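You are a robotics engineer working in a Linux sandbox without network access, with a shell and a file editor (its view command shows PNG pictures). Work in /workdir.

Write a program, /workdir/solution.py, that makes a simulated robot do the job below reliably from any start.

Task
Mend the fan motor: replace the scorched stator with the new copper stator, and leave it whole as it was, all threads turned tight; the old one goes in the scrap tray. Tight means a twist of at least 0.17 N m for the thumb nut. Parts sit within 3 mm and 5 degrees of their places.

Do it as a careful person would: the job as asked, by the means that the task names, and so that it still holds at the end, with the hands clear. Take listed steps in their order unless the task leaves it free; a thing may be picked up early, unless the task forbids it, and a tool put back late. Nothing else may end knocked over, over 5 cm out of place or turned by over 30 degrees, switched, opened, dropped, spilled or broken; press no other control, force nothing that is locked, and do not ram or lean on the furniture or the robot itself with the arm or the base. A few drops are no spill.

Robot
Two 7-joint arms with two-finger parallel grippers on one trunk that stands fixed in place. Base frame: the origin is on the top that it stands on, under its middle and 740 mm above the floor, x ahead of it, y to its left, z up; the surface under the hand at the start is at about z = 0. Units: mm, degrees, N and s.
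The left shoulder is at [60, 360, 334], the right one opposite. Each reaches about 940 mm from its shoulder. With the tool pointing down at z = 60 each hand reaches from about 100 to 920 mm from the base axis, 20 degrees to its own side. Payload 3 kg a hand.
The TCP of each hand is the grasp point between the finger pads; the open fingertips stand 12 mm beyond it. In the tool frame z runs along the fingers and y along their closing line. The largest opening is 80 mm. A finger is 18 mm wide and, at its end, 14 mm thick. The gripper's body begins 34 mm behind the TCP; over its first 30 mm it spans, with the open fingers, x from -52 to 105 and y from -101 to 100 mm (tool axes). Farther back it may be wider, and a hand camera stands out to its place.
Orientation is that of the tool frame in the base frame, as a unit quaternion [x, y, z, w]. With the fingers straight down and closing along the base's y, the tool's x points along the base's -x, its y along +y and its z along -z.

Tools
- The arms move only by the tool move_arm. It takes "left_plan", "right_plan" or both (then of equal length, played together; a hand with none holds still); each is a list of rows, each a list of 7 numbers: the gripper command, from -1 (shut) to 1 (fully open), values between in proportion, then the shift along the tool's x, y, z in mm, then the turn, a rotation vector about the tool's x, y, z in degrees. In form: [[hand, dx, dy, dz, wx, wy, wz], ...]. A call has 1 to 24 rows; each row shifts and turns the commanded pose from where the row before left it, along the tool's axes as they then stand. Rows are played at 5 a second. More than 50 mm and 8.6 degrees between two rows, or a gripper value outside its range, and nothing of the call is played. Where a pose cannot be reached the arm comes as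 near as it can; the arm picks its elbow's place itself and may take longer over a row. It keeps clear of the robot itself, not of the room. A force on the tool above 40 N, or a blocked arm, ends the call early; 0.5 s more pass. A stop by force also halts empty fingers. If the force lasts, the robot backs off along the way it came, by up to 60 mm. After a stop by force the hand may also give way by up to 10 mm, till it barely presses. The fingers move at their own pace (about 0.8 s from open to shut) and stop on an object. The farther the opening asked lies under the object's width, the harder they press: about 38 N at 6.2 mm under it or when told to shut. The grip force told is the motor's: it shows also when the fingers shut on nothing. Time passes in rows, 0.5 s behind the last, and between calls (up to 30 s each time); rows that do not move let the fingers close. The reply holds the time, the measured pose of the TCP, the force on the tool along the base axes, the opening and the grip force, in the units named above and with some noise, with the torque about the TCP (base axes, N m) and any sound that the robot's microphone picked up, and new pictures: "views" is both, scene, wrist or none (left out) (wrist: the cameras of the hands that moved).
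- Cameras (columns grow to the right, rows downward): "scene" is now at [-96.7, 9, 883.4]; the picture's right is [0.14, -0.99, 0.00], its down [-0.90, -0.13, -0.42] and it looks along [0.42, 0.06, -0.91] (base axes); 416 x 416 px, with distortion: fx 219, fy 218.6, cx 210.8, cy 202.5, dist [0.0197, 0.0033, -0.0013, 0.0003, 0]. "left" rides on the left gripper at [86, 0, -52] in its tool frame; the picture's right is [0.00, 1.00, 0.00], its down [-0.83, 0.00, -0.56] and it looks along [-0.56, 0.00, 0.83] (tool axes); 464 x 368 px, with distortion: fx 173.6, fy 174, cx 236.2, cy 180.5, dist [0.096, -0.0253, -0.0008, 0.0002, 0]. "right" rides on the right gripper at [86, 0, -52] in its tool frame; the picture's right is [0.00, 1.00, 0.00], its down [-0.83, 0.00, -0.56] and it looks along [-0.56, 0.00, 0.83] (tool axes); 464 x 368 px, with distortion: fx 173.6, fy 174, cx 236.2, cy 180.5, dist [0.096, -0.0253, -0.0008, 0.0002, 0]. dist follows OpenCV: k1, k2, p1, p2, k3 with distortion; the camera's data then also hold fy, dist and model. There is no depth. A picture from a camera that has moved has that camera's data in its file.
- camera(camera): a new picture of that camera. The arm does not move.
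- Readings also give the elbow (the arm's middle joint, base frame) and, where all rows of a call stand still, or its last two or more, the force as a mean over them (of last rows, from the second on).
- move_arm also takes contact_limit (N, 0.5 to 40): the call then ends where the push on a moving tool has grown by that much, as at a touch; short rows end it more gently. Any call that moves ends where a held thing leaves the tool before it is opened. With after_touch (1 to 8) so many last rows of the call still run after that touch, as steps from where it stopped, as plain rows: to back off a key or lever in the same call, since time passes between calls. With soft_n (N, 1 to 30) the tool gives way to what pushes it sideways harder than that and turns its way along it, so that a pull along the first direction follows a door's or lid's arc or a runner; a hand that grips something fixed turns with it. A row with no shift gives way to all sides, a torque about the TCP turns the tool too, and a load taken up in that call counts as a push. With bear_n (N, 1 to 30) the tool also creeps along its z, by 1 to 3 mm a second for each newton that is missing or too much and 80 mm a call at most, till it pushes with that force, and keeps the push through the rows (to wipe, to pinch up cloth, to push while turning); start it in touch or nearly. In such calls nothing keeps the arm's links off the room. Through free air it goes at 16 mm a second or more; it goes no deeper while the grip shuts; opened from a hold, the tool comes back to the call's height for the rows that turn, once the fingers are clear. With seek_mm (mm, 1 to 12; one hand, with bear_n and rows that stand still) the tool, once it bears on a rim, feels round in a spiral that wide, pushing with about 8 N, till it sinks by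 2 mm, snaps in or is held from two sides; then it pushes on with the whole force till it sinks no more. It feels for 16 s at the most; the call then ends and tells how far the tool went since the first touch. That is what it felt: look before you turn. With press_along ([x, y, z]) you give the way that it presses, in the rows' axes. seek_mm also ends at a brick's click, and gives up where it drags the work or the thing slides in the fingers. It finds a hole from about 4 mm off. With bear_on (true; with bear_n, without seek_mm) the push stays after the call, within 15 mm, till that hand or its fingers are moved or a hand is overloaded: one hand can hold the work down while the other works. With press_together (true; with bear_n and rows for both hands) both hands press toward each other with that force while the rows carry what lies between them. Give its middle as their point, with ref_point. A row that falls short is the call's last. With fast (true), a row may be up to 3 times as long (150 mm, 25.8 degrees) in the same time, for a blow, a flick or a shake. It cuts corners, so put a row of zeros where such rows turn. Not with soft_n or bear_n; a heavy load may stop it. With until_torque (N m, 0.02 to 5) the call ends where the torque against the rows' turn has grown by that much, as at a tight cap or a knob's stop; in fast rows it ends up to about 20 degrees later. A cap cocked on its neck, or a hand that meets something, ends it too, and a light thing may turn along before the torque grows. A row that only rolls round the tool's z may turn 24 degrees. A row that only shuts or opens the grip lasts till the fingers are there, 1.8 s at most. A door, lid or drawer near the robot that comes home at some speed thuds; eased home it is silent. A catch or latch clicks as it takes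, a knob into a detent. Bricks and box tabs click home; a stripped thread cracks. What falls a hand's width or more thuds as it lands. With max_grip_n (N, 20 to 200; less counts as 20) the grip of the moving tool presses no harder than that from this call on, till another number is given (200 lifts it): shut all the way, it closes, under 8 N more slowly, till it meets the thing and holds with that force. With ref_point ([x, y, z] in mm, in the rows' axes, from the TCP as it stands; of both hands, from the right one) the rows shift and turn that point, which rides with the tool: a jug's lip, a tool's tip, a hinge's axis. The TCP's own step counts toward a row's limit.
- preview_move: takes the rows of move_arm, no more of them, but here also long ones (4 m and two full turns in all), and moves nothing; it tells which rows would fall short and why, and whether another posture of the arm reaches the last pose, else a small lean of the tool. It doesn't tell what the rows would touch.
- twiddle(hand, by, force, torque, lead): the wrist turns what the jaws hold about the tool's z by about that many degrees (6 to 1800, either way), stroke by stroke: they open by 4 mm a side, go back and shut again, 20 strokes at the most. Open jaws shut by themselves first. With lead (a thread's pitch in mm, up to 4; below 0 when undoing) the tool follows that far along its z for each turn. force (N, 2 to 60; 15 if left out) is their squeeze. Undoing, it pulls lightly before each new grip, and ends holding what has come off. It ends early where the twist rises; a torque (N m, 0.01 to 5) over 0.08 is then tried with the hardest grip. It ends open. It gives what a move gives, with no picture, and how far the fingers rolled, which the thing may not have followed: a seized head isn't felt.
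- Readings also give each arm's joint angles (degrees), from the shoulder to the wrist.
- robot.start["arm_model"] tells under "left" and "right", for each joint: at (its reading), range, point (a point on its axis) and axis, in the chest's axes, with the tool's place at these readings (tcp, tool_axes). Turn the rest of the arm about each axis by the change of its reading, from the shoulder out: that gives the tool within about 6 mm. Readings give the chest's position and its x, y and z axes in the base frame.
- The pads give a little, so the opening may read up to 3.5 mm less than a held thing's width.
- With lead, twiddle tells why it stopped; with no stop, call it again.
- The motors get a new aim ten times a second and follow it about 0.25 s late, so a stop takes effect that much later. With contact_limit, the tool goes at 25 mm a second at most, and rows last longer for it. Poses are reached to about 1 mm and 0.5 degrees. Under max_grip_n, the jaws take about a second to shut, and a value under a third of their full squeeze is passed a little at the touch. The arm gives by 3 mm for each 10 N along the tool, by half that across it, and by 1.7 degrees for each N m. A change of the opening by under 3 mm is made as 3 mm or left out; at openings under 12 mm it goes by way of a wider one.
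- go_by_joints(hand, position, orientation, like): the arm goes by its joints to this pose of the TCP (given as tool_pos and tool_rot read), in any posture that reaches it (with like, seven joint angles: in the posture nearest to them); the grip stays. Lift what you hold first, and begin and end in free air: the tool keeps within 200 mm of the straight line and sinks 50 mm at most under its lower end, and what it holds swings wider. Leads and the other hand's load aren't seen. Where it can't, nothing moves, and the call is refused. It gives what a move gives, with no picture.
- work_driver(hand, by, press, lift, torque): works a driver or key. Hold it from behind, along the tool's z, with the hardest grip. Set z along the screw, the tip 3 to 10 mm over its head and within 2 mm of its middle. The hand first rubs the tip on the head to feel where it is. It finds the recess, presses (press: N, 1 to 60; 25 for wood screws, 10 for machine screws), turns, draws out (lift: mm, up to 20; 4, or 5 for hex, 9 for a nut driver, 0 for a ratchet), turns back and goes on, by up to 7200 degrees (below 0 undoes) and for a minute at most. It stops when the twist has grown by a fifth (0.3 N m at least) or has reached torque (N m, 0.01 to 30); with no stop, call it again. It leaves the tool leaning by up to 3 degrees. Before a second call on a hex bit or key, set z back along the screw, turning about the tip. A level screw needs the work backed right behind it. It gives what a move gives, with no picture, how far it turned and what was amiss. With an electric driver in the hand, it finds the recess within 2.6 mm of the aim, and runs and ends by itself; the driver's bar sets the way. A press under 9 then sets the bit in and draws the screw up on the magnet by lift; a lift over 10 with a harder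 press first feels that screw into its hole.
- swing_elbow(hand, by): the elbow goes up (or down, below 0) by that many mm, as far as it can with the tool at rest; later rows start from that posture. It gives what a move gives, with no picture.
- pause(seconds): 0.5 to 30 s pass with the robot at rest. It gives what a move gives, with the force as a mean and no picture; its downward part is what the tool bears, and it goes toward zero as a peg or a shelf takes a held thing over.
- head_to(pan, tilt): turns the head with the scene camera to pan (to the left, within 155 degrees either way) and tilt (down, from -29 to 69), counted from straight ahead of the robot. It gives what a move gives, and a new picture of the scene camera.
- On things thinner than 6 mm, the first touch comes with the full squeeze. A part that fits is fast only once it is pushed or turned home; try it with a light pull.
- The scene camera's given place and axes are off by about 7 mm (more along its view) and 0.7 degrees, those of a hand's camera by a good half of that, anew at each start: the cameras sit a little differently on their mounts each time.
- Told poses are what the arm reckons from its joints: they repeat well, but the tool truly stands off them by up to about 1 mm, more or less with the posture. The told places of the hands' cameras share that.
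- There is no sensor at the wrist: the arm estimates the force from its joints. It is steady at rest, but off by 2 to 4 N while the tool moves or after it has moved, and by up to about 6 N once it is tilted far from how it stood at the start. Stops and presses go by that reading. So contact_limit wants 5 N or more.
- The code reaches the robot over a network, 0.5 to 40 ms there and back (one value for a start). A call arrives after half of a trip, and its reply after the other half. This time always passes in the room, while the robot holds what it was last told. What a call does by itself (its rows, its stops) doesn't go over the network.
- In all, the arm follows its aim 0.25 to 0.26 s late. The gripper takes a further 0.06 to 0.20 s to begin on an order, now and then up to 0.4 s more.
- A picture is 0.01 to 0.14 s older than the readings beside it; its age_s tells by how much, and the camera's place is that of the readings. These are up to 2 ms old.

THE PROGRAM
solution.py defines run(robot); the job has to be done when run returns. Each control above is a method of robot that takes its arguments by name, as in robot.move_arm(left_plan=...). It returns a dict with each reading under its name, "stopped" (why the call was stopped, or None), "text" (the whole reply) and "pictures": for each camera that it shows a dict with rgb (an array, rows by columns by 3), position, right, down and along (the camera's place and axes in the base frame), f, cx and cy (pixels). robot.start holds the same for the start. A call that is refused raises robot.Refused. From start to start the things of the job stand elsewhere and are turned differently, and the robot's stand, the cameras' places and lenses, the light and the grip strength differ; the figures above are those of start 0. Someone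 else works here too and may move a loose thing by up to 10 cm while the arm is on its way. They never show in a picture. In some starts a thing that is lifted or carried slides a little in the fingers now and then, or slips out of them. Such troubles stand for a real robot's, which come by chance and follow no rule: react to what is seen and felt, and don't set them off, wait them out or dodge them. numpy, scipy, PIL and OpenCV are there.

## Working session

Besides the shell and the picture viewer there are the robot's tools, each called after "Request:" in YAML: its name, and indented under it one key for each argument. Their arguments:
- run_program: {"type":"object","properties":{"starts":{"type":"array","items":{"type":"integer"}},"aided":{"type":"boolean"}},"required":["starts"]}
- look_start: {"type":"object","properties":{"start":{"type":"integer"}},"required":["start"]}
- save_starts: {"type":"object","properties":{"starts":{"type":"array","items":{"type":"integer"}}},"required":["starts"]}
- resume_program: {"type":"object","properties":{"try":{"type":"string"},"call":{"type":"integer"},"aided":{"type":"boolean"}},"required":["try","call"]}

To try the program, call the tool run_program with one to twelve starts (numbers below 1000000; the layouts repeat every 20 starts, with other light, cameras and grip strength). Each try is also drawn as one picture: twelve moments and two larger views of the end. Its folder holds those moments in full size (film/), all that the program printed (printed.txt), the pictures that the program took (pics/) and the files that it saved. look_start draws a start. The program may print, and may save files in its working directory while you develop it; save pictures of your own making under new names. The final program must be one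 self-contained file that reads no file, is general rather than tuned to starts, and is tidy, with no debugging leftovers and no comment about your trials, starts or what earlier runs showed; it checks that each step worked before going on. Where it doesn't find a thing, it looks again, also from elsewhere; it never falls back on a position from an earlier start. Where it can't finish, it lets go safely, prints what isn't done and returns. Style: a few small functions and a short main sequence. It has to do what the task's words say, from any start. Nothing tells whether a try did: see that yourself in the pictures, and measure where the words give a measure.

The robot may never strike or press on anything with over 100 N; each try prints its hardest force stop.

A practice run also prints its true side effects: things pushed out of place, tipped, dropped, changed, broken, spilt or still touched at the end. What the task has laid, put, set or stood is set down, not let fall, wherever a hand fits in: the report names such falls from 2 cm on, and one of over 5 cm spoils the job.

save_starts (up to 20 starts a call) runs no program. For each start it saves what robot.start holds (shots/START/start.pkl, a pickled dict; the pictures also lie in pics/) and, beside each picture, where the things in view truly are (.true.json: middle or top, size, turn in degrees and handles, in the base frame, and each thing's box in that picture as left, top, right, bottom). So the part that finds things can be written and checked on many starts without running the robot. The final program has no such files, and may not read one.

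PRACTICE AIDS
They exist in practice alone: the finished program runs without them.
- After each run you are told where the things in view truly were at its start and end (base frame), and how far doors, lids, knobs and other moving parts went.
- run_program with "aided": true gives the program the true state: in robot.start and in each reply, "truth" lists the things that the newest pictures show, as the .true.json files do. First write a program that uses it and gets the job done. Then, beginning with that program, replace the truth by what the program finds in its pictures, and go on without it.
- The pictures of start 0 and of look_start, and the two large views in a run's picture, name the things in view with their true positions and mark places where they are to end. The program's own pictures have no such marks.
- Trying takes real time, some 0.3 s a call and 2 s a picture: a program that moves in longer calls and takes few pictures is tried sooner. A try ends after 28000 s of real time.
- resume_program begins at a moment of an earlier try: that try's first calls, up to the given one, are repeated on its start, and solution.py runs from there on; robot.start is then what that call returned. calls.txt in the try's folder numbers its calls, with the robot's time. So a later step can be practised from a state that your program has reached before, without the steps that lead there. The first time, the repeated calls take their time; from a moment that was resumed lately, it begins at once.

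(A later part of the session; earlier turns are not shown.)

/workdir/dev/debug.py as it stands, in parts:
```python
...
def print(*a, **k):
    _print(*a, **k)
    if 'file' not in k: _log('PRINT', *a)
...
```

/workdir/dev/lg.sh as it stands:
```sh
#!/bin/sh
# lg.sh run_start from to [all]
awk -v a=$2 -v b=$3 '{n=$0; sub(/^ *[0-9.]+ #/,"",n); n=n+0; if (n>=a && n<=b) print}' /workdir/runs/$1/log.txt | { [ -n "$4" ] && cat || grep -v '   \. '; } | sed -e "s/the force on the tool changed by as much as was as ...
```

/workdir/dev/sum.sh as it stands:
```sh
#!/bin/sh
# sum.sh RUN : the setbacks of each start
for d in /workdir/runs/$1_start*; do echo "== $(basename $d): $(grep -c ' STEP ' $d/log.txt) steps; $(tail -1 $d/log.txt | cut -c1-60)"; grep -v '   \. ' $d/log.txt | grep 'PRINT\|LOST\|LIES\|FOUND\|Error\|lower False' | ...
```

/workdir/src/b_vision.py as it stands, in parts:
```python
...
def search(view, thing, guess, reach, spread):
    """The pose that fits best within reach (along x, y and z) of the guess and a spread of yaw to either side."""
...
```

Request:
run_program:
  starts: [0,1,3,5,6,7,8,9]
  aided: true

```text
start 0: the program ran to its end; ended at 869 s after 511 calls; force stops 0; side effects: none; picture: runs/027_start0/film.png
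truly, at the start (base frame, mm): motor base middle [255.0, 141.0, 52.0], turned -132.0 degrees; copper stator middle [314.0, -30.0, 20.0], turned 19.0 degrees; bearing bracket middle [255.0, 141.0, 82.0], turned -132.0 degrees; thumb nut middle [287.0, 176.0, 101.0], turned -132.0 degrees; thumb nut middle [223.0, 105.0, 101.0], turned -132.0 degrees; scorched stator middle [255.0, 141.0, 47.0], turned -132.0 degrees; scrap top [290.0, -170.0, 4.0], turned -90.0 degrees; fan motor leaflet middle [558.0, 180.0, 133.0], turned -100.0 degrees; rotor block middle [360.0, 270.0, 10.0], turned -90.0 degrees; scrap tray middle [290.0, -170.0, 11.0], turned -90.0 degrees
truly, at the end (base frame, mm): motor base middle [256.0, 141.0, 52.0], turned -130.0 degrees; copper stator middle [255.0, 141.0, 47.0], turned 50.0 degrees; rotor middle [255.0, 141.0, 71.0], turned -129.0 degrees; bearing bracket middle [255.0, 142.0, 82.0], turned -130.0 degrees; thumb nut middle [287.0, 178.0, 101.0], turned 172.0 degrees; thumb nut middle [225.0, 104.0, 101.0], turned -12.0 degrees; scorched stator middle [290.0, -170.0, 24.0], turned -75.0 degrees; scrap top [290.0, -170.0, 4.0], turned -90.0 degrees

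start 1: the program ran to its end; ended at 186 s after 102 calls; force stops 0; side effects: none; picture: runs/027_start1/film.png
truly, at the start (base frame, mm): motor base middle [325.0, -93.0, 52.0], turned -94.0 degrees; copper stator middle [164.0, -1.0, 20.0], turned 153.0 degrees; rotor middle [325.0, -93.0, 71.0], turned -94.0 degrees; bearing bracket middle [325.0, -93.0, 82.0], turned -94.0 degrees; thumb nut middle [329.0, -45.0, 101.0], turned -94.0 degrees; thumb nut middle [322.0, -141.0, 101.0], turned -94.0 degrees; scorched stator middle [325.0, -93.0, 47.0], turned -94.0 degrees; scrap top [170.0, -135.0, 4.0], turned -50.0 degrees; fan motor leaflet middle [562.0, 2.0, 133.0], turned -88.0 degrees; primary coil middle [290.0, -405.0, 14.0], turned -90.0 degrees; iron yoke middle [380.0, -540.0, 12.0], turned -90.0 degrees; fibre spacer middle [292.0, -498.0, 20.0], turned -90.0 degrees; fibre spacer middle [292.0, -582.0, 20.0], turned -90.0 degrees; spacer board middle [250.0, -540.0, 9.0], turned -90.0 degrees; rotor block middle [310.0, 270.0, 10.0], turned -90.0 degrees
truly, at the end (base frame, mm): motor base middle [325.0, -94.0, 52.0], turned -95.0 degrees; copper stator middle [164.0, -1.0, 20.0], turned 153.0 degrees; rotor middle [325.0, -94.0, 71.0], turned -95.0 degrees; bearing bracket middle [325.0, -94.0, 83.0], turned -95.0 degrees; thumb nut middle [329.0, -46.0, 101.0], turned -95.0 degrees; thumb nut middle [163.0, -42.0, 12.0], turned 145.0 degrees; scorched stator middle [325.0, -94.0, 47.0], turned -95.0 degrees; scrap top [165.0, -139.0, 4.0], turned -47.0 degrees
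Trying again: the thumb nut slipped out of the fingers.
Trying again: the right hand has no room at [164. -38.].
Trying again: the right hand has no room at [164. -38.].
Trying again: the right hand has no room at [164. -38.].
Trying again: the right hand has no room at [164. -38.].
Trying again: the right hand has no room at [164. -38.].
Trying again: the right hand has no room at [164. -38.].
Giving up: the right hand has no room at [164. -38.]. Not done: take a thumb nut off; take a thumb nut off; take the bracket off; stand the rotor in its block; scrap the scorched stator; fit the new stator; fit the rotor; fit the bracket; screw a thumb nut on tight; screw a thumb nut on tight.

start 3: the program ran to its end; ended at 996 s after 552 calls; force stops 1, the hardest at 40 N; side effects: mo stator is still touched; picture: runs/027_start3/film.png
truly, at the start (base frame, mm): motor base middle [328.0, 31.0, 52.0], turned -117.0 degrees; copper stator middle [190.0, 109.0, 20.0], turned -106.0 degrees; bearing bracket middle [328.0, 31.0, 82.0], turned -117.0 degrees; thumb nut middle [350.0, 74.0, 101.0], turned -117.0 degrees; thumb nut middle [306.0, -11.0, 101.0], turned -117.0 degrees; scorched stator middle [328.0, 31.0, 47.0], turned -117.0 degrees; scrap top [112.0, -154.0, 4.0], turned -42.0 degrees; fan motor leaflet middle [534.0, 99.0, 133.0], turned -91.0 degrees; rotor block middle [310.0, 220.0, 10.0], turned -90.0 degrees
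truly, at the end (base frame, mm): motor base middle [335.0, 42.0, 52.0], turned -108.0 degrees; copper stator middle [214.0, 134.0, 40.0], turned -106.0 degrees; rotor middle [310.0, 219.0, 55.0], turned -105.0 degrees; thrust collar middle [310.0, 220.0, 66.0], turned -104.0 degrees; bearing bracket middle [332.0, -131.0, 25.0], turned -105.0 degrees; thumb nut middle [193.0, -28.0, 7.0], turned -102.0 degrees; thumb nut middle [192.0, 35.0, 7.0], turned 75.0 degrees; scorched stator middle [113.0, -156.0, 24.0], turned 123.0 degrees; scrap top [112.0, -154.0, 4.0], turned -42.0 degrees; rotor block middle [310.0, 220.0, 10.0], turned -90.0 degrees; scrap tray middle [112.0, -154.0, 11.0], turned -42.0 degrees; fan motor leaflet middle [534.0, 99.0, 133.0], turned -91.0 degrees
Trying again: the right hand was stopped: stopped in row 10 (right hand): the held thing left the tool; the commanded pose is now the measured one.
Trying again: the new stator does not go into its place.
Trying again: the new stator does not go into its place.
Trying again: the new stator does not go into its place.
Trying again: the new stator does not go into its place.
Trying again: the new stator does not go into its place.
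Trying again: the right hand was stopped: stopped in row 1 (right hand): the force on the tool passed its limit at 40 N (the readings are from after the stop); the commanded pose is now the measured one.
Trying again: the new stator does not go into its place.
Giving up: the new stator does not go into its place. Not done: fit the new stator; fit the rotor; fit the bracket; screw a thumb nut on tight; screw a thumb nut on tight.
The right hand stays where it is: the new stator does not go into its place.

start 5: the program ran to its end; ended at 680 s after 383 calls; force stops 0; side effects: none; picture: runs/027_start5/film.png
truly, at the start (base frame, mm): motor base middle [150.0, 51.0, 52.0], turned -80.0 degrees; copper stator middle [298.0, -19.0, 20.0], turned 18.0 degrees; bearing bracket middle [150.0, 51.0, 82.0], turned -80.0 degrees; thumb nut middle [141.0, 98.0, 101.0], turned -80.0 degrees; thumb nut middle [158.0, 3.0, 101.0], turned -80.0 degrees; scorched stator middle [150.0, 51.0, 47.0], turned -80.0 degrees; scrap top [290.0, -170.0, 4.0], turned -90.0 degrees; fan motor leaflet middle [579.0, 51.0, 133.0], turned -91.0 degrees; rotor block middle [360.0, 270.0, 10.0], turned -90.0 degrees; scrap tray middle [290.0, -170.0, 11.0], turned -90.0 degrees
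truly, at the end (base frame, mm): motor base middle [149.0, 50.0, 52.0], turned -79.0 degrees; copper stator middle [149.0, 50.0, 47.0], turned 10.0 degrees; rotor middle [254.0, 213.0, 22.0], turned -56.0 degrees; bearing bracket middle [403.0, 125.0, 25.0], turned -75.0 degrees; thumb nut middle [293.0, 93.0, 7.0], turned -114.0 degrees; thumb nut middle [281.0, 156.0, 7.0], turned -156.0 degrees; scorched stator middle [289.0, -169.0, 24.0], turned -76.0 degrees; scrap top [290.0, -170.0, 4.0], turned -90.0 degrees
Trying again: the rotor slipped out of the fingers.
Trying again: I do not find the rotor.
Trying again: I do not find the rotor.
Trying again: I do not find the rotor.
Trying again: I do not find the rotor.
Trying again: I do not find the rotor.
Trying again: I do not find the rotor.
Giving up: I do not find the rotor. Not done: fit the rotor; fit the bracket; screw a thumb nut on tight; screw a thumb nut on tight.

start 6: the program ran to its end; ended at 753 s after 457 calls; force stops 1, the hardest at 40 N; side effects: none; picture: runs/027_start6/film.png
truly, at the start (base frame, mm): motor base middle [321.0, 120.0, 52.0], turned -59.0 degrees; copper stator middle [328.0, -43.0, 20.0], turned 142.0 degrees; bearing bracket middle [321.0, 120.0, 82.0], turned -59.0 degrees; scorched stator middle [321.0, 120.0, 47.0], turned -59.0 degrees; scrap top [290.0, -170.0, 4.0], turned -90.0 degrees; fan motor leaflet middle [579.0, 121.0, 133.0], turned -90.0 degrees; rotor block middle [360.0, 270.0, 10.0], turned -90.0 degrees
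truly, at the end (base frame, mm): motor base middle [329.0, 119.0, 52.0], turned -65.0 degrees; copper stator middle [329.0, 119.0, 47.0], turned 25.0 degrees; rotor middle [329.0, 119.0, 71.0], turned -65.0 degrees; bearing bracket middle [329.0, 118.0, 82.0], turned -65.0 degrees; thumb nut middle [308.0, 163.0, 101.0], turned -109.0 degrees; thumb nut middle [350.0, 76.0, 101.0], turned -122.0 degrees; scorched stator middle [290.0, -168.0, 24.0], turned -60.0 degrees; scrap top [290.0, -170.0, 4.0], turned -90.0 degrees

start 7: the program ran to its end; ended at 1048 s after 541 calls; force stops 0; side effects: mo stator is still touched; picture: runs/027_start7/film.png
truly, at the start (base frame, mm): motor base middle [188.0, 139.0, 52.0], turned -115.0 degrees; copper stator middle [295.0, -67.0, 20.0], turned -169.0 degrees; bearing bracket middle [188.0, 139.0, 82.0], turned -115.0 degrees; thumb nut middle [208.0, 182.0, 101.0], turned -115.0 degrees; thumb nut middle [168.0, 95.0, 101.0], turned -115.0 degrees; scorched stator middle [188.0, 139.0, 47.0], turned -115.0 degrees; scrap top [152.0, -163.0, 4.0], turned -132.0 degrees; fan motor leaflet middle [570.0, -41.0, 133.0], turned -99.0 degrees; rotor block middle [360.0, 170.0, 10.0], turned -90.0 degrees
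truly, at the end (base frame, mm): motor base middle [193.0, 124.0, 52.0], turned -113.0 degrees; copper stator middle [276.0, 21.0, 41.0], turned 179.0 degrees; rotor middle [360.0, 170.0, 55.0], turned -119.0 degrees; thrust collar middle [361.0, 170.0, 66.0], turned -118.0 degrees; bearing bracket middle [305.0, 364.0, 25.0], turned -120.0 degrees; thumb nut middle [341.0, 256.0, 7.0], turned 66.0 degrees; thumb nut middle [328.0, 80.0, 7.0], turned 111.0 degrees; scorched stator middle [153.0, -164.0, 24.0], turned -131.0 degrees; scrap top [152.0, -163.0, 4.0], turned -132.0 degrees; rotor block middle [360.0, 170.0, 10.0], turned -90.0 degrees; scrap tray middle [152.0, -163.0, 11.0], turned -132.0 degrees; fan motor leaflet middle [570.0, -41.0, 133.0], turned -99.0 degrees
Trying again: the rotor slipped out of the fingers.
Trying again: the new stator does not go into its place.
Trying again: the new stator does not go into its place.
Trying again: the new stator does not go into its place.
Trying again: the new stator does not go into its place.
Trying again: the new stator does not go into its place.
Trying again: the right hand fell short of [196. 133.  93.  66. -11.  -0.].
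Trying again: the right hand fell short of [198. 139. 138.  66. -12.  -0.].
Giving up: the new stator does not go into its place. Not done: fit the new stator; fit the rotor; fit the bracket; screw a thumb nut on tight; screw a thumb nut on tight.
The right hand stays where it is: the new stator does not go into its place.

start 8: the program ran to its end; ended at 761 s after 468 calls; force stops 0; side effects: none; picture: runs/027_start8/film.png
truly, at the start (base frame, mm): motor base middle [180.0, 77.0, 52.0], turned -97.0 degrees; copper stator middle [393.0, -25.0, 20.0], turned 146.0 degrees; bearing bracket middle [180.0, 77.0, 82.0], turned -97.0 degrees; thumb nut middle [186.0, 125.0, 101.0], turned -97.0 degrees; thumb nut middle [174.0, 30.0, 101.0], turned -97.0 degrees; scorched stator middle [180.0, 77.0, 47.0], turned -97.0 degrees; scrap top [261.0, -87.0, 4.0], turned -23.0 degrees; fan motor leaflet middle [623.0, -6.0, 133.0], turned -93.0 degrees; rotor block middle [360.0, 270.0, 10.0], turned -90.0 degrees; scrap tray middle [261.0, -87.0, 11.0], turned -23.0 degrees
truly, at the end (base frame, mm): motor base middle [181.0, 76.0, 52.0], turned -97.0 degrees; copper stator middle [182.0, 76.0, 47.0], turned 173.0 degrees; rotor middle [181.0, 76.0, 71.0], turned -98.0 degrees; bearing bracket middle [182.0, 76.0, 82.0], turned -97.0 degrees; thumb nut middle [187.0, 124.0, 101.0], turned 119.0 degrees; thumb nut middle [175.0, 28.0, 101.0], turned -50.0 degrees; scorched stator middle [261.0, -88.0, 24.0], turned -98.0 degrees; scrap top [261.0, -87.0, 4.0], turned -23.0 degrees

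start 9: the program ran to its end; ended at 785 s after 465 calls; force stops 0; side effects: none; picture: runs/027_start9/film.png
truly, at the start (base frame, mm): motor base middle [326.0, -10.0, 52.0], turned -86.0 degrees; copper stator middle [160.0, -42.0, 20.0], turned -56.0 degrees; rotor middle [326.0, -10.0, 71.0], turned -86.0 degrees; bearing bracket middle [326.0, -10.0, 82.0], turned -86.0 degrees; thumb nut middle [323.0, 37.0, 101.0], turned -86.0 degrees; thumb nut middle [330.0, -58.0, 101.0], turned -86.0 degrees; scorched stator middle [326.0, -10.0, 47.0], turned -86.0 degrees; scrap top [240.0, -220.0, 4.0], turned -90.0 degrees; fan motor leaflet middle [558.0, 38.0, 133.0], turned -93.0 degrees; rotor block middle [310.0, 220.0, 10.0], turned -90.0 degrees; primary coil middle [290.0, -455.0, 14.0], turned -90.0 degrees; iron yoke middle [380.0, -590.0, 12.0], turned -90.0 degrees; fibre spacer middle [292.0, -548.0, 20.0], turned -90.0 degrees; scrap tray middle [240.0, -220.0, 11.0], turned -90.0 degrees
truly, at the end (base frame, mm): motor base middle [324.0, -11.0, 52.0], turned -87.0 degrees; copper stator middle [324.0, -11.0, 47.0], turned -87.0 degrees; rotor middle [324.0, -11.0, 71.0], turned -87.0 degrees; bearing bracket middle [324.0, -11.0, 82.0], turned -87.0 degrees; thumb nut middle [321.0, 37.0, 101.0], turned -1.0 degrees; thumb nut middle [327.0, -59.0, 101.0], turned -160.0 degrees; scorched stator middle [239.0, -219.0, 24.0], turned -90.0 degrees; scrap top [240.0, -220.0, 4.0], turned -90.0 degrees
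```

```bash
cd /workdir && dev/sum.sh 027
```

```text
== 027_start0: 11 steps;  869.1 #511 END cpu 35
== 027_start1: 2 steps;  185.7 #102 END cpu 13
 150.3 #81 ! the thumb nut slipped out of the fingers.
 150.3 #81 LOST thumb nut at [289 -74 133 -163 -0 0] motor [326 -94 86]
 150.3 #82 LIES [329 -46 101] in motor frame [ 48. 1. 101.] yaw -95 tilt 0 [94 108]
 176.8 #99 FOUND thumb nut None [164.2 -38.3 -0 -0 -0 0] err [ 1.2 3.7 -5. ] yaw 0 tilt 90
 176.8 #99 ! the right hand has no room at [164. -38.].
 176.8 #99 ! the right hand has no room at [164. -38.].
 176.8 #99 ! the right hand has no room at [164. -38.].
 176.8 #99 ! the right hand has no room at [164. -38.].
 176.8 #99 ! the right hand has no room at [164. -38.].
 176.8 #99 ! the right hand has no room at [164. -38.].
 176.8 #99 PRINT Giving up: the right hand has no room at [164. -38.]. 
== 027_start3: 7 steps;  996.3 #552 END cpu 38
 144.7 #75 ! the right hand was stopped: stopped in row 10 (right hand): the held thing left the tool; the commanded pose is now the measured one.
 510.6 #286 lower False [-3.2 3.6 4.4 2.9 0.4 0. ]
 537.6 #298 lower False [-1.6 -0. 8. 0.5 0.8 0.6]
 568.6 #310 lower False [-0.1 3.6 9. 3. 1.3 0.8]
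 571 #311 ! the new stator does not go into its place.
 602.7 #322 lower False [-2.9 1. 11.3 2.7 0.4 0.3]
 627 #334 lower False [-1.6 -1.5 12.2 1. 0.1 0.6]
 661.1 #346 lower False [-3.7 -2.4 12.1 -0.4 0.9 0.6]
 663.5 #347 ! the new stator does not go into its place.
 687.9 #358 lower False [-1.7 2.3 11.8 2.7 1.1 1. ]
 716 #370 lower False [-3.1 -1.4 11.6 0.8 0.8 0.7]
 743.8 #382 lower False [-5.7 -4.1 11.1 1.6 2. 0.6]
 746.1 #383 ! the new stator does not go into its place.
 762 #393 lower False [ 1.6 -1. 16.6 0.3 -0.2 -0.7]
== 027_start5: 8 steps;  680.1 #383 END cpu 32
 458.2 #273 ! the rotor slipped out of the fingers.
 458.2 #273 LOST rotor at [286 209 31 102 -0 -0] motor [149 51 -80]
 458.2 #274 LIES [254 213 22] in motor frame [-141. 133. 21.] yaw -56 tilt 78 [-15 58]
 481.5 #286 ! I do not find the rotor.
 515.3 #303 ! I do not find the rotor.
 548.4 #319 ! I do not find the rotor.
 581.3 #335 ! I do not find the rotor.
 614.3 #351 ! I do not find the rotor.
 647.1 #367 ! I do not find the rotor.
 680.1 #383 PRINT Giving up: I do not find the rotor. 
== 027_start6: 11 steps;  752.9 #457 END cpu 24
== 027_start7: 7 steps; 1047.9 #541 END cpu 28
 321 #187 ! the rotor slipped out of the fingers.
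 321 #187 LOST rotor at [190 138 67 65 -0 -0] motor [189 138 65]
 321 #188 LIES [189 138 71] in motor frame [-0. 0. 71.] yaw -114 tilt 0 [18 124]
 321.8 #189 FOUND rotor motor [189.2 138.2 18.3 65.3 -0 -0] err [0.2 0.2 0.3] yaw 0 tilt 0
 535.5 #309 lower False [-2.1 -2.6 3.8 0. 1.8 0.1]
 562.5 #321 lower False [-1.4 -5.7 3.6 0.4 0.1 0.1]
 582.8 #333 lower False [-0.5 -1.5 6.1 -0.2 -2.5 0.2]
 585 #334 ! the new stator does not go into its place.
 614.9 #345 lower False [-1.8 -4.9 3.6 0.2 -0.2 0.1]
 644 #357 lower False [-0.7 -5.3 3.3 0.7 0.9 0.3]
 670 #369 lower False [-0.3 -4.1 4.5 1.2 -2.2 0.3]
 672.6 #370 ! the new stator does not go into its place.
 698 #381 lower False [-1.3 -5.1 3.9 0.9 -0. 0.3]
 725 #393 lower False [-2.2 -4. 4.1 -0.5 -1. 0.4]
== 027_start8: 11 steps;  761.1 #468 END cpu 30
== 027_start9: 11 steps;  784.5 #465 END cpu 26
```

```bash
cd /workdir && W=170 dev/lg.sh 027_start7 290 312 all | sed -e 's/ Tz.*q \[/ q[/' ; W=170 dev/lg.sh 027_start3 268 288 all | sed -e 's/ Tz.*q \[/ q[/'
```

```text
 494.4 #290 r move 9 [297.5 -77.8 76.8 100.7 0.0 0.0] o 77.8 F [0.1 -0.8 -0.5] q[52 6 -2 161 1 12 -51] 
 495.1 #291 r move 1 pic [297.5 -78.0 77.0 100.7 0.0 0.0] o 77.8 F [0.1 -0.8 -0.6] q[52 5 -2 161 0 12 -51] 
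 495.1 #291 spot new stator True [0.64] [294.6 -67.4 -0.9 10.8] err [-0.4 -0.4 -0.9] yaw -0.2 tilt 0
 495.9 #292 r move 1 [296.8 -77.0 60.7 100.6 0.0 0.0] o 77.8 F [-0.3 0.7 -0.8] q[52 9 -1 160 1 9 -51] 
 498.2 #293 r move 9 cl [296.8 -77.2 26.1 100.7 0.0 0.0] o 77.8 F [-0.4 1.1 0.1] q[51 17 0 158 1 3 -52] 
 499.0 #294 r move 1 pic [296.9 -77.3 26.2 100.7 0.0 0.0] o 77.8 F [-0.4 1.1 0.0] q[51 17 0 158 1 3 -52] 
 499.0 #294 spot new stator True [0.57] [294.9 -68. -0.5 10.8] err [-0.1 -1. -0.5] yaw -0.2 tilt 0
 499.8 #295 r move 1 [296.9 -77.3 26.2 100.7 0.0 0.0] o 77.8 F [-0.3 1.2 0.0] q[51 17 0 158 1 3 -52] 
 501.5 #296 r move 1 grip [296.7 -77.2 26.1 101.0 0.0 0.0] o 55.8 F [-0.2 0.9 0.5] q[51 17 0 158 1 3 -52] 
 502.2 #297 r move 1 pic [296.7 -77.2 26.1 101.0 0.0 0.0] o 55.8 F [-0.1 1.6 -0.3] q[50 17 0 158 1 3 -52] 
 502.2 #297 inhand new stator fit 0.64 seen [ 12.7 -0.2 -27.6 -0.1 -1.4 -0. ] kept [ 9.4 0. -26.6 0. 0. 0. ] err [-0.1 -1. -0.5] yaw 0.0 tilt 0
 503.2 #298 r move 2 [296.0 -78.2 37.4 100.9 0.1 0.1] o 55.8 F [-0.8 1.3 -5.0] q[51 14 0 159 1 5 -51] 
 504.1 #299 r move 1 [296.4 -78.1 49.6 101.0 0.1 -0.1] o 55.8 F [-0.1 0.7 -5.7] q[51 12 -1 160 1 7 -51] 
 509.3 #300 r move 23 [199.6 161.8 143.0 65.5 -0.4 -0.1] o 55.8 F [0.3 0.5 -5.7] q[77 15 -2 129 1 34 8] 
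 510.0 #301 r move 1 pic [199.8 161.7 142.8 65.5 -0.4 -0.1] o 55.8 F [0.3 0.5 -5.7] q[77 15 -2 129 1 34 8] 
 510.0 #301 spot motor True [0.8] [189. 137.8 0.7 65.4] err [-0.1 -0.2 0.7] yaw 0.4 tilt 0
 510.9 #302 r move 1 pic [199.7 161.7 142.8 65.5 -0.4 -0.1] o 55.8 F [0.3 0.5 -5.7] q[77 15 -2 129 1 34 8] 
 510.9 #302 inhand new stator fit 0.66 seen [ 10.3 -0.4 -26.5 -0.1 -0.3 0. ] kept [ 9.4 0. -26.6 0. 0. 0. ] err [-1.4 -0.7 -0.8] yaw 0.5 tilt 0
 511.7 #303 r move 1 [186.1 130.4 117.6 65.0 -1.1 -0.0] o 55.8 F [-0.8 0.2 -4.4] q[77 14 -2 137 0 27 10] 
 517.0 #304 r move 24 cl [186.2 132.0 69.3 65.0 -1.1 -0.0] o 55.8 F [0.9 0.4 -4.1] q[79 21 -3 136 3 21 8] 
 518.9 #305 r move 11 cl [186.0 132.0 61.7 65.0 -1.2 0.0] o 55.8 F [0.9 0.5 -4.6] q[79 22 -3 135 3 20 8] ["stopped in row 6: TOUCH
 520.0 #306 r move 7 cl [186.2 132.1 61.8 65.0 -1.1 0.2] o 55.8 F [0.7 0.3 -3.9] q[79 22 -3 135 3 20 8] ["stopped in row 3: TOUCH
 533.1 #307 r move 4 {'bear_n': 10 'seek_mm': 4} [183.5 128.5 56.9 65.4 0.7 0.0] o 55.8 F [2.2 0.4 -5.1] q[78 23 -2 135 2 22 8] ['the right tool went since the f
 534.2 #308 r move 5 cl [183.5 128.5 56.9 65.4 0.7 0.0] o 55.8 F [1.6 0.6 -5.7] q[78 23 -2 135 2 22 8] ["stopped in row 3: TOUCH
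 535.5 #309 r move 5 cl [183.5 128.5 56.9 65.4 0.7 0.0] o 55.8 F [1.2 0.9 -5.2] q[78 23 -2 135 2 22 8] ["stopped in row 3: TOUCH
 535.5 #309 lower False [-2.1 -2.6 3.8 0. 1.8 0.1]
 538.0 #310 r move 10 [182.9 128.4 133.2 65.4 0.7 0.0] o 55.8 F [0.5 0.7 -4.8] q[77 12 -2 136 1 32 9] 
 538.9 #311 r move 1 [183.3 128.6 141.3 65.3 0.7 0.0] o 55.8 F [0.3 0.9 -6.0] q[77 11 -2 136 0 33 9] 
 540.5 #312 r move 5 [200.5 163.5 141.9 65.3 -1.2 0.2] o 55.8 F [-0.3 -0.9 -4.3] q[76 15 -1 130 0 33 9] 
 471.3 #268 r move 7 [187.9 100.4 76.8 74.9 -0.1 0.1] o 78.1 F [0.0 -0.5 0.6] q[66 17 7 141 -5 21 3] 
 472.0 #269 r move 1 pic [188.1 100.1 76.9 74.9 -0.1 0.1] o 78.1 F [0.0 -0.4 0.4] q[66 17 7 141 -5 21 3] 
 472.0 #269 spot new stator True [0.57] [190.8 110.1 -0.7 -15.7] err [ 0.8 1.1 -0.7] yaw 0.3 tilt 0
 472.8 #270 r move 1 [188.4 100.3 61.2 74.5 0.0 0.2] o 78.1 F [-0.4 0.3 1.2] q[67 20 6 140 -6 19 4] 
 475.1 #271 r move 9 cl [187.9 100.4 26.1 74.5 0.0 0.2] o 78.1 F [-0.1 -0.3 0.9] q[69 25 3 139 -5 15 4] 
 475.8 #272 r move 1 pic [187.9 100.3 26.1 74.5 -0.1 0.1] o 78.1 F [-0.1 -0.3 0.8] q[69 25 3 139 -5 14 4] 
 475.8 #272 spot new stator True [0.67] [190.7 109.8 -0.2 -15.6] err [ 0.7 0.8 -0.2] yaw 0.4 tilt 0
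 476.5 #273 r move 1 [187.9 100.4 26.1 74.5 -0.1 0.1] o 78.1 F [-0.1 -0.3 0.9] q[69 25 3 139 -5 14 4] 
 478.1 #274 r move 1 grip [188.0 100.2 27.2 74.5 -0.1 0.1] o 55.7 F [0.2 -0.6 1.3] q[69 25 3 139 -5 15 4] 
 478.8 #275 r move 1 pic [188.0 100.2 27.2 74.5 -0.1 0.1] o 55.7 F [-0.1 -2.0 2.5] q[69 25 3 139 -5 15 4] 
 478.8 #275 inhand new stator fit 0.60 seen [ 12.2 -0.8 -27.8 -0.3 -1.4 -0.2] kept [ 10. 0. -27.4 0. 0. 0. ] err [ 0.7 0.8 -0.2] yaw -0.5 tilt 0
 479.8 #276 r move 2 [187.9 99.4 38.3 74.5 0.0 0.2] o 55.7 F [-0.2 0.7 -3.5] q[69 23 4 140 -5 16 4] 
 480.7 #277 r move 1 [188.1 99.9 50.5 74.5 0.0 0.2] o 55.7 F [0.0 -0.3 -4.1] q[68 21 4 140 -5 17 3] 
 484.2 #278 r move 15 [347.0 60.4 143.1 75.0 0.0 0.2] o 55.7 F [-0.4 -0.2 -2.4] q[52 11 3 135 0 33 -18] 
 484.9 #279 r move 1 pic [346.9 60.4 143.1 74.9 0.0 0.2] o 55.7 F [-0.4 -0.3 -2.4] q[52 11 3 135 0 33 -18] 
 484.9 #279 spot motor True [0.76] [342.6 37.6 0.9 75.1] err [ 0.6 -1.4 0.9] yaw 0.1 tilt 0
 485.7 #280 r move 1 pic [346.9 60.4 143.1 74.9 0.0 0.2] o 55.7 F [-0.4 -0.1 -2.5] q[52 11 3 135 0 33 -18] 
 485.7 #280 inhand new stator fit 0.59 seen [ 9.3 -0.9 -27.3 0. 0.4 -0.2] kept [ 10. 0. -27.4 0. 0. 0. ] err [ 0.5 0. -0.3] yaw -0.1 tilt 0
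 486.7 #281 r move 2 [341.0 30.4 83.6 74.5 -2.2 -0.2] o 56.0 F [-0.1 -0.7 -2.9] q[50 16 3 142 0 19 -19] 
 490.3 #282 r move 18 cl [340.0 29.3 59.3 74.5 -2.0 -0.2] o 56.0 F [0.3 0.0 -2.7] q[52 20 1 141 0 16 -20] ["stopped in row 16: TOUCH
 491.4 #283 r move 5 cl [340.0 29.4 59.3 74.5 -2.2 -0.2] o 56.0 F [-0.2 0.9 -2.8] q[52 20 1 141 0 16 -20] ["stopped in row 3: TOUCH
 508.4 #284 r move 4 {'bear_n': 10 'seek_mm': 4} [337.6 34.7 58.8 77.7 -1.6 0.0] o 56.0 F [-3.7 2.6 6.1] q[51 20 2 140 -1 17 -22] ['the right tool went since th
 509.4 #285 r move 5 cl [337.5 34.3 58.8 77.7 -1.4 0.1] o 56.0 F [-1.9 1.7 -1.9] q[51 20 2 140 -1 17 -22] ["stopped in row 3: TOUCH
 510.6 #286 r move 5 cl [337.2 33.5 58.9 77.7 -1.5 -0.0] o 56.0 F [0.0 0.2 -2.9] q[51 20 2 140 -1 17 -22] ["stopped in row 3: TOUCH
 510.6 #286 lower False [-3.2 3.6 4.4 2.9 0.4 0. ]
 513.1 #287 r move 10 [337.6 32.6 135.2 77.7 -1.9 -0.4] o 56.0 F [-1.1 1.2 -4.0] q[50 8 4 142 0 27 -23] 
 514.0 #288 r move 1 [337.7 32.7 142.3 77.7 -1.9 -0.4] o 56.0 F [-0.5 0.2 -2.5] q[50 7 4 142 0 28 -23] 
```

```bash
cd /workdir && cat > dev/t21.py <<'E'
import re,sys,glob,numpy as np
np.set_printoptions(suppress=True,precision=1,linewidth=200)
rows={}
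for f in sorted(sum([glob.glob(f'/workdir/runs/{r}_start*/log.txt') for r in sys.argv[1:]],[])):
    prev=''; bad=False
    for l in open(f):
        if 'lower False' in l: bad=True
        if ' STEP ' in l: bad=False
        m=re.search(r'#(\d+) inhand (.*) fit (\S+) seen \[(.*?)\] kept \[(.*?)\] err \[(.*?)\] yaw (\S+) tilt (\S+)',l)
        if m and not bad:
            s,k,e=(np.array(m.group(i).split(),float) for i in (4,5,6))
            rows.setdefault(m.group(2),[]).append((f.split('/')[-2],int(m.group(1)),float(m.group(3)),(s-k)[[0,2,4]],e,m.group(8),k))
for name,rs in rows.items():
    d=np.array([r[3] for r in rs]); print(name,len(rs),'seen-kept x z pitch: median',np.median(d,0),'sd',d.std(0), 'fit %.2f..%.2f'%(min(r[2] for r in rs),max(r[2] for r in rs)))
    for r in rs:
        if np.abs(r[3][:2]).max()>2.4 or np.abs(r[4]).max()>2.2: print('    ',r[0],r[1],r[2],r[3],'err',r[4],'tilt',r[5])
E
python3 dev/t21.py 027 023 | cut -c1-150; W=200 dev/lg.sh 027_start3 72 84 all | sed -e 's/ Tz.*q \[/ q[/'
```

```text
thumb nut 80 seen-kept x z pitch: median [ 0.8 -1.4 -0.2] sd [15.1 33.   1.4] fit 0.48..0.94
     023_start1 82 0.92 [ 3.1 -3.2 -1.1] err [0.4 0.5 0.7] tilt 0
     023_start1 155 0.91 [ 0.7 -2.6 -1.1] err [-0.9  0.8  0.7] tilt 0
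     023_start2 148 0.86 [ 2.7 -2.2 -0.4] err [0.2 0.1 1.3] tilt 0
     023_start5 149 0.85 [ 2.5 -1.9 -0.6] err [0.1 0.3 0.1] tilt 0
     023_start5 429 0.74 [ 0.3 -7.4 -0.3] err [ 0.1 -0.1  6.5] tilt 0
     023_start6 80 0.86 [-4.5 -1.5  2.2] err [-2.7 -3.   0.4] tilt 0
     023_start6 84 0.91 [-3.  -3.3 -1.4] err [-4.   1.6  1.5] tilt 1
     027_start0 151 0.81 [ 2.7 -3.8 -2.5] err [ 0.4 -0.7  0.3] tilt 0
     027_start0 156 0.89 [ 0.7 -3.  -1.8] err [ 0.7 -0.1  1.2] tilt 0
     027_start0 365 0.85 [ 3.5 -1.6 -3.2] err [-0.7 -1.2 -0.2] tilt 0
     027_start0 374 0.79 [ 3.4 -1.7 -1.8] err [1.7 1.2 0.2] tilt 1
     027_start0 431 0.86 [  47.9 -110.7    0. ] err [ 0.9 -0.1 -0.4] tilt 0
     027_start0 449 0.82 [ 1.8 -3.5  1.1] err [1.4 0.7 2.1] tilt 0
     027_start0 506 0.85 [ -48.1 -110.8   -0. ] err [-0.8 -0.6 -0.8] tilt 0
     027_start6 83 0.79 [-4.   0.4  2.3] err [-1.  -1.9 -0.4] tilt 1
     027_start6 155 0.89 [ 3.1 -1.2 -1.2] err [ 2.5  0.1 -0.4] tilt 0
     027_start6 376 0.48 [  47.5 -116.8    0.2] err [-6.5 -4.1 -0.2] tilt 0
     027_start6 452 0.84 [ -48.5 -110.2    0. ] err [-0.4 -0.2 -0.3] tilt 0
     027_start8 387 0.86 [  47.8 -110.1    0.1] err [0.2 0.7 0.2] tilt 0
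     027_start8 463 0.84 [ -46.8 -111.     0.3] err [-0.7 -1.  -0.5] tilt 0
     027_start9 384 0.84 [  47.2 -111.7    0. ] err [-1.9 -0.9  0.8] tilt 0
     027_start9 457 0.79 [ -47.4 -108.8    0. ] err [-0.1  1.  -0.4] tilt 0
bracket 36 seen-kept x z pitch: median [-0.4  0.   0.4] sd [0.5 0.4 0.3] fit 0.43..0.84
     027_start8 190 0.74 [-1.9 -0.5  0.4] err [0.1 2.3 0.9] tilt 0
rotor 36 seen-kept x z pitch: median [0.4 0.  0.1] sd [0.7 0.7 0.8] fit 0.43..0.74
scorched stator 25 seen-kept x z pitch: median [ 0.5 -2.   0. ] sd [1.1 0.7 0.9] fit 0.28..0.88
     023_start5 212 0.43 [ 2.7 -2.3 -1.6] err [-0.7  1.5  0.9] tilt 0
     027_start3 251 0.69 [ 0.1 -2.7  0.7] err [-1.2  1.3  2.6] tilt 3
     027_start5 212 0.44 [ 2.2 -2.5 -1. ] err [-0.3  1.2  1.3] tilt 0
     027_start6 217 0.75 [-2.2 -2.   0.7] err [-0.7  1.9  4.3] tilt 4
new stator 20 seen-kept x z pitch: median [ 2.5 -0.5 -1.2] sd [0.9 0.6 0.7] fit 0.59..0.78
     023_start2 260 0.71 [ 2.5 -1.2 -1. ] err [-2.  -0.4 -0. ] tilt 0
     023_start2 291 0.75 [ 3.   0.1 -1.7] err [ 0.1  0.1 -0.9] tilt 0
     023_start2 296 0.64 [ 3.4  0.5 -2.8] err [-0.5 -0.  -0.8] tilt 0
     023_start5 245 0.64 [ 2.7 -0.5 -1.2] err [-1.   1.  -0.8] tilt 0
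     023_start5 250 0.66 [ 2.5 -0.7 -1.3] err [-0.5  0.7 -0.6] tilt 0
     027_start5 246 0.66 [ 2.7 -0.2 -1.1] err [-0.6  0.6 -0.6] tilt 0
     027_start6 245 0.77 [ 2.5 -0.7 -1.6] err [ 0.   0.4 -0.8] tilt 0
     027_start7 297 0.64 [ 3.3 -1.  -1.4] err [-0.1 -1.  -0.5] tilt 0
     027_start8 258 0.61 [ 2.7 -0.2 -1.9] err [ 0.9  0.7 -0.5] tilt 0
     027_start8 263 0.67 [ 2.6  0.3 -2.1] err [ 0.1  1.1 -0.4] tilt 0
     027_start9 254 0.71 [ 2.5 -0.5 -1.6] err [-1.7  1.2 -0.4] tilt 0
     027_start9 259 0.72 [ 2.6 -1.3 -1.1] err [-0.3  1.7 -1. ] tilt 1
 137.9 #72 r move 1 [307.7 -13.0 117.1 -142.7 -0.5 -0.2] o 33.6 F [-0.3 -0.1 0.3] q[10 6 41 151 -9 24 -156] 
 140.5 #73 r move 10 [308.8 -11.6 118.8 -17.9 -0.1 0.2] o 33.6 F [-0.3 -0.3 -0.5] q[33 4 20 151 -4 23 75] 
 141.6 #74 r move 1 grip [307.7 -13.3 117.6 -17.5 -0.0 -0.2] o 21.6 F [-3.2 -7.7 1.8] q[33 4 20 151 -4 24 75] 
 144.7 #75 r move 10 [306.8 -13.4 118.9 -142.0 -0.4 0.4] o 0.0 F [-1.2 -2.5 0.3] q[11 5 41 151 -9 25 -156] ['stopped in row 10: the held thing left the tool
 144.7 #75 PRINT Trying again: the right hand was stopped: stopped in row 10: the held thing left the tool
 144.7 #75 range [-18. 217.]
 145.9 #76 r move 1 [306.9 -13.1 118.9 -142.3 -0.4 0.4] o 40.0 F [-0.4 0.6 -1.4] q[11 5 41 151 -9 25 -156] 
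 146.9 #77 r move 2 [306.4 -12.9 150.1 -142.3 -0.4 0.4] o 40.0 F [0.9 -0.2 -1.0] q[10 -1 43 151 1 29 -163] 
 152.2 #78 r move 24 [307.4 -13.3 150.0 51.1 -0.1 0.3] o 40.0 F [-0.4 0.4 0.4] q[10 -1 44 151 2 29 1] 
 154.9 #79 r move 11 [306.5 -13.1 166.9 -18.3 0.2 0.1] o 40.0 F [0.3 0.8 -1.4] q[10 -5 45 151 7 32 67] 
 155.8 #80 r move 2 [307.6 -13.2 210.8 -18.2 0.2 0.1] o 40.0 F [0.1 1.1 -0.8] q[9 -13 46 149 15 41 61] 
 157.9 #81 r go_b 0 {'hand': 'right'} [307.6 -12.0 209.7 -17.8 -0.1 0.2] o 40.0 F [-0.3 -0.3 0.0] q[55 -9 -1 149 0 39 72] 
 158.8 #82 r move 2 [308.2 -12.8 167.1 -18.3 0.2 -0.3] o 40.0 F [-0.3 -0.1 -0.3] q[55 -3 0 150 0 32 72] 
 159.5 #83 r move 1 pic [308.2 -12.8 167.3 -18.3 0.1 -0.2] o 40.0 F [-0.3 -0.2 -0.2] q[55 -3 0 150 0 32 72] 
 159.5 #83 spot motor True [0.23 0.63] [342.7 37.9 -0.1 76. ] err [ 1.7 -0.1 -0.1] yaw 0.0 tilt 0
 161.5 #84 r move 1 [308.2 -12.8 167.3 -18.3 0.1 -0.2] o 40.0 F [-0.3 -0.1 -0.3] q[55 -3 0 150 0 32 72] 
```

```bash
cd /workdir && cat dev/t10.py | head -30; W=150 dev/lg.sh 027_start3 28 72 all | sed -e 's/ Tz/ T/' -e 's/ q \[.*//' | grep -v " o 3[34]\.. F" | head -32
```

```text
exec(open('/workdir/dev/common.py').read())
run='023_start5'; ims=[]
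for n,pos in ((305,(297,67.4)),(308,(297,67.4)),(324,(297,67.4)),(335,(297,67.4)),(342,(297,67.4)),(362,(297,67.4))):
    v=View(load(run,pic_of_call(run,n)),mount_of(run)); t=Thing('n',NUT,None,frame(*pos))
    uv=v.expect(t,t.pose,3)[1]
    c=uv.mean(0).astype(int)
    ims.append(overlay(v,[uv],6,box=(c[0]-50,c[1]-36,c[0]+50,c[1]+36),text=str(n)))
tile(ims,3)
 60.8 #28 r move 1 [307.5 -12.8 144.8 -17.5 0.1 -0.2] o 40.0 F [-0.3 0.3 0.9] T 0.16
 63.1 #29 r move 9 cl [307.5 -12.5 109.7 -18.1 -0.1 0.2] o 40.0 F [0.5 -0.2 0.6] T 0.17
 63.8 #30 r move 1 pic [307.5 -12.5 109.8 -18.1 -0.2 0.1] o 40.0 F [0.3 -0.2 0.5] T 0.19
 63.8 #30 spot motor True [0.65] [329.7 30.7 0.1 63.1] err [ 1.7 -0.3 0.1] yaw 0.1 tilt 0
 64.7 #31 r move 1 [307.5 -12.5 109.8 -17.5 -0.2 0.1] o 40.0 F [0.0 -0.4 0.8] T 0.22
 67.2 #34 r move 1 grip [308.1 -12.5 110.6 -17.8 -0.0 -0.2] o 22.7 F [-1.7 -2.0 0.9] T 0.16
 69.8 #35 r move 10 [305.6 -14.9 111.2 -142.4 -0.5 0.2] o 21.6 F [-7.9 -8.9 4.6] T 0.06
 74.9 #38 r move 1 grip [307.9 -13.6 110.6 -17.9 0.1 -0.2] o 22.4 F [-3.0 -6.8 0.5] T 0.19
 77.4 #39 r move 10 [307.4 -13.2 111.2 -143.0 -0.3 0.1] o 21.6 F [-3.2 -7.7 0.8] T 0.01
 82.1 #42 r move 1 grip [307.8 -13.5 111.9 -18.1 0.3 -0.2] o 22.4 F [-1.4 -7.3 0.4] T 0.18
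 84.6 #43 r move 10 [307.3 -13.4 112.5 -142.9 -0.1 0.1] o 21.6 F [-5.0 -9.4 0.8] T 0.15
 89.5 #46 r move 1 grip [307.6 -13.0 112.9 -17.8 -0.1 -0.1] o 22.1 F [-2.1 -5.6 2.0] T 0.09
 92.0 #47 r move 10 [307.6 -12.8 113.4 -142.6 -0.3 0.3] o 21.6 F [-1.6 -5.5 0.0] T 0.24
 96.8 #50 r move 1 grip [307.7 -13.4 113.7 -17.9 0.1 0.1] o 22.1 F [-2.8 -4.8 1.4] T 0.17
 99.3 #51 r move 10 [307.2 -13.1 114.2 -142.6 -0.1 0.3] o 21.6 F [-3.2 -7.7 -0.9] T 0.19
 104.0 #54 r move 1 grip [307.3 -13.2 114.9 -17.9 0.2 -0.1] o 22.1 F [-2.9 -5.6 0.2] T 0.09
 106.5 #55 r move 10 [307.5 -13.1 115.3 -142.6 -0.1 0.2] o 21.6 F [-1.2 -6.4 -0.7] T 0.04
 111.6 #58 r move 1 grip [307.7 -13.3 114.1 -17.9 0.1 0.1] o 22.1 F [-2.0 -6.0 0.3] T 0.27
 114.1 #59 r move 10 [307.5 -13.2 114.7 -143.2 -0.2 0.3] o 21.6 F [0.4 -5.1 0.4] T 0.14
 119.4 #62 r move 1 grip [306.7 -13.0 115.6 -17.9 -0.0 -0.1] o 21.6 F [-3.6 -6.1 0.1] T 0.12
 121.9 #63 r move 10 [307.6 -13.0 116.2 -142.9 -0.1 0.1] o 21.6 F [-2.7 -7.0 -0.8] T 0.1
 126.6 #66 r move 1 grip [307.3 -13.2 116.1 -17.6 -0.0 -0.1] o 22.1 F [-2.4 -6.1 1.1] T 0.24
 129.1 #67 r move 10 [307.4 -13.0 116.6 -142.4 -0.2 0.2] o 21.6 F [-1.5 -6.9 -0.3] T 0.15
 134.0 #70 r move 1 grip [307.7 -13.2 116.6 -17.5 -0.2 -0.1] o 22.1 F [-2.5 -6.8 0.9] T 0.16
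 136.5 #71 r move 10 [307.6 -12.9 117.3 -142.5 -0.5 -0.2] o 21.6 F [-4.5 -4.1 0.3] T 0.2
```

```bash
cd /workdir && W=210 dev/lg.sh 027_start6 335 377 all | sed -e 's/ Tz/ T/' -e 's/ q \[[^]]*\]//' -e "s/{'until_torque': 0.3}/ut/" | grep -v " o 3[34]\.. F" | head -30; grep -h "40 N" runs/027_start6/log.txt | cut -c1-200
```

```text
 550.1 #337 r move 1 grip [300.0 161.0 113.8 -132.0 0.2 0.2] o 21.6 F [-2.4 7.6 1.2] T -0.09 
 553.4 #338 r move 10 ut [299.5 161.2 113.1 -7.0 0.1 0.1] o 21.6 F [-4.4 5.2 0.9] T -0.07 
 558.4 #341 r move 1 grip [299.9 160.9 112.7 -132.4 0.2 0.2] o 22.2 F [-4.5 5.0 1.5] T -0.02 
 561.3 #342 r move 10 ut [299.8 161.0 111.7 -7.2 0.1 0.2] o 21.6 F [-6.1 5.9 0.4] T -0.04 
 566.1 #345 r move 1 grip [300.4 160.8 112.8 -132.4 -0.0 0.1] o 21.6 F [-3.4 3.4 2.3] T -0.1 
 569.8 #346 r move 10 ut [301.3 161.4 112.0 -7.5 0.0 0.2] o 21.6 F [-1.1 8.1 2.1] T 0.0 
 574.9 #349 r move 1 grip [300.3 160.9 112.1 -132.4 -0.1 -0.0] o 22.0 F [-2.8 3.6 1.2] T 0.15 
 577.4 #350 r move 10 ut [301.3 161.4 111.4 -7.8 -0.2 0.1] o 21.6 F [-1.4 7.8 2.7] T -0.11 
 582.4 #353 r move 1 grip [300.4 161.1 111.0 -132.6 0.0 -0.1] o 22.2 F [-3.3 5.1 0.2] T -0.05 
 586.1 #354 r move 10 ut [301.6 161.5 110.4 -7.3 0.0 0.1] o 21.6 F [-0.7 7.2 2.3] T 0.02 
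 591.3 #357 r move 1 grip [300.2 160.9 110.2 -132.6 -0.0 0.1] o 22.0 F [-3.3 3.7 0.7] T 0.01 
 594.2 #358 r move 10 ut [301.7 161.1 109.2 -7.3 0.0 0.2] o 21.6 F [-2.3 8.5 1.1] T 0.05 
 599.2 #361 r move 1 grip [300.1 160.7 109.6 -132.6 -0.3 -0.1] o 22.1 F [-4.1 5.8 2.1] T -0.09 
 601.3 #362 r move 10 ut [301.3 161.9 109.0 74.0 -0.2 0.1] o 21.7 F [-1.2 0.7 0.7] T 0.11 ['stopped in row 8: the torque grew by the amount asked
 605.1 #365 r move 1 grip [300.4 161.0 110.8 -132.5 -0.0 0.1] o 23.0 F [-0.7 5.2 1.7] T 0.23 
 608.0 #366 r move 10 ut [302.0 163.1 109.8 -7.2 -0.1 0.4] o 22.7 F [2.3 11.6 1.0] T 0.45 
 613.2 #369 r move 1 grip [302.8 157.8 109.0 -132.4 -0.2 0.2] o 21.4 F [2.1 0.2 1.5] T 0.11 
 614.0 #370 r move 10 ut [301.9 157.1 108.9 -134.8 0.0 0.0] o 21.6 F [-3.1 -1.7 4.2] T 0.16 ['stopped in row 2: the torque grew by the amount asked
 617.0 #373 r move 1 grip [304.1 159.3 110.5 -132.6 -0.0 0.1] o 21.4 F [4.8 -2.2 3.1] T 0.07 
 617.8 #374 r move 10 ut [302.6 158.3 109.9 -135.3 -0.3 0.2] o 21.4 F [-1.9 -1.6 2.1] T 0.0 ['stopped in row 2: the torque grew by the amount asked
 620.2 #376 inhand thumb nut fit 0.48 seen [ -0.5 -0.7 -22.6 76. 0.2 0.3] kept [-48. 0. 94.2 0. 0. 0. ] err [-6.5 -4.1 -0.2] yaw 0.0 tilt 0
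 621.4 #377 STEP screw_on ['thumb nut' 48.0] cpu 20
 415.0 #248    . r move 11 {'contact_limit': 7.0} [328.7, 110.3, 53.8, 121.4, 0.1, 0.2] o 55.8 F [1.4, 1.9, -0.5] Tz 0.27 q [74, 28, -12, 127, 13, 25, -70] ['stopped in row 11 (right hand): the force 
```

```bash
cd /workdir && cat > dev/ins.py <<'E'
import re,sys,glob
for f in sorted(sum([glob.glob(f'/workdir/runs/{r}_start*/log.txt') for r in sys.argv[1:]],[])):
    out=[]; step=''; seek=''; n=0
    for l in open(f):
        if ' STEP ' in l: step=re.search(r"STEP (\w+) \[(?:'(\w+))?(?:.*?', '(\w+))?",l).groups(); n=0
        if 'seek_mm' in l: seek='S'
        m=re.search(r'lower (\w+) \[(.*?)\]',l)
        if m:
            v=[float(x) for x in m.group(2).split()]
            if step[0] in('fit',) and n<3: out.append('%s>%s %s%s(%.1f %.1f %.1f)'%(step[1][:3],step[2][:3],seek,'' if m.group(1)=='True' else 'X',*v[:3])); n+=1
            seek=''
    print(f.split('/')[-2],' '.join(out))
E
python3 dev/ins.py 027 023; grep -h seek_mm runs/027_start[0689]/log.txt | sed 's/.*q \[[^]]*\]//' | cut -c1-200
```

```text
023_start1 
023_start19 
023_start2 rot>rot (-0.1 0.0 -0.6) new>mot (0.1 0.0 -0.1) new>mot (0.6 0.3 -0.4) rot>mot (0.2 0.3 0.3) bra>mot (0.2 0.7 -0.2)
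023_start3 rot>rot (0.0 0.7 -1.5)
023_start5 rot>rot (-0.2 0.6 -0.1) new>mot (0.2 0.7 -0.9) rot>mot (-0.1 0.6 0.4) bra>mot (0.5 0.3 -0.0)
023_start6 rot>rot (0.5 0.9 -2.2)
027_start0 rot>rot (-0.4 0.1 -1.6) new>mot (-0.2 -0.3 -0.6) rot>mot (1.0 1.4 -0.2) bra>mot (0.2 0.4 -0.9)
027_start1 
027_start3 rot>rot (-0.1 0.5 -1.8) new>mot SX(-3.2 3.6 4.4) new>mot SX(-1.6 -0.0 8.0) new>mot SX(-0.1 3.6 9.0)
027_start5 rot>rot (0.2 0.7 0.7) new>mot (0.1 0.1 -0.8)
027_start6 rot>rot (0.4 -0.4 -1.5) new>mot (-0.2 0.8 -1.6) rot>mot (-0.9 0.3 -0.2) bra>mot (-0.0 0.5 -0.4)
027_start7 rot>rot (0.1 0.1 0.0) new>mot SX(-2.1 -2.6 3.8) new>mot SX(-1.4 -5.7 3.6) new>mot SX(-0.5 -1.5 6.1)
027_start8 rot>rot (-0.5 0.7 -0.4) new>mot (-0.2 0.1 -0.4) rot>mot (-0.8 -0.2 0.6) bra>mot (0.2 0.3 -1.1)
027_start9 rot>rot (-0.2 -0.3 -0.1) new>mot (0.3 0.6 -0.9) rot>mot (-0.0 0.4 -0.3) bra>mot (0.1 -0.1 -0.5)
```

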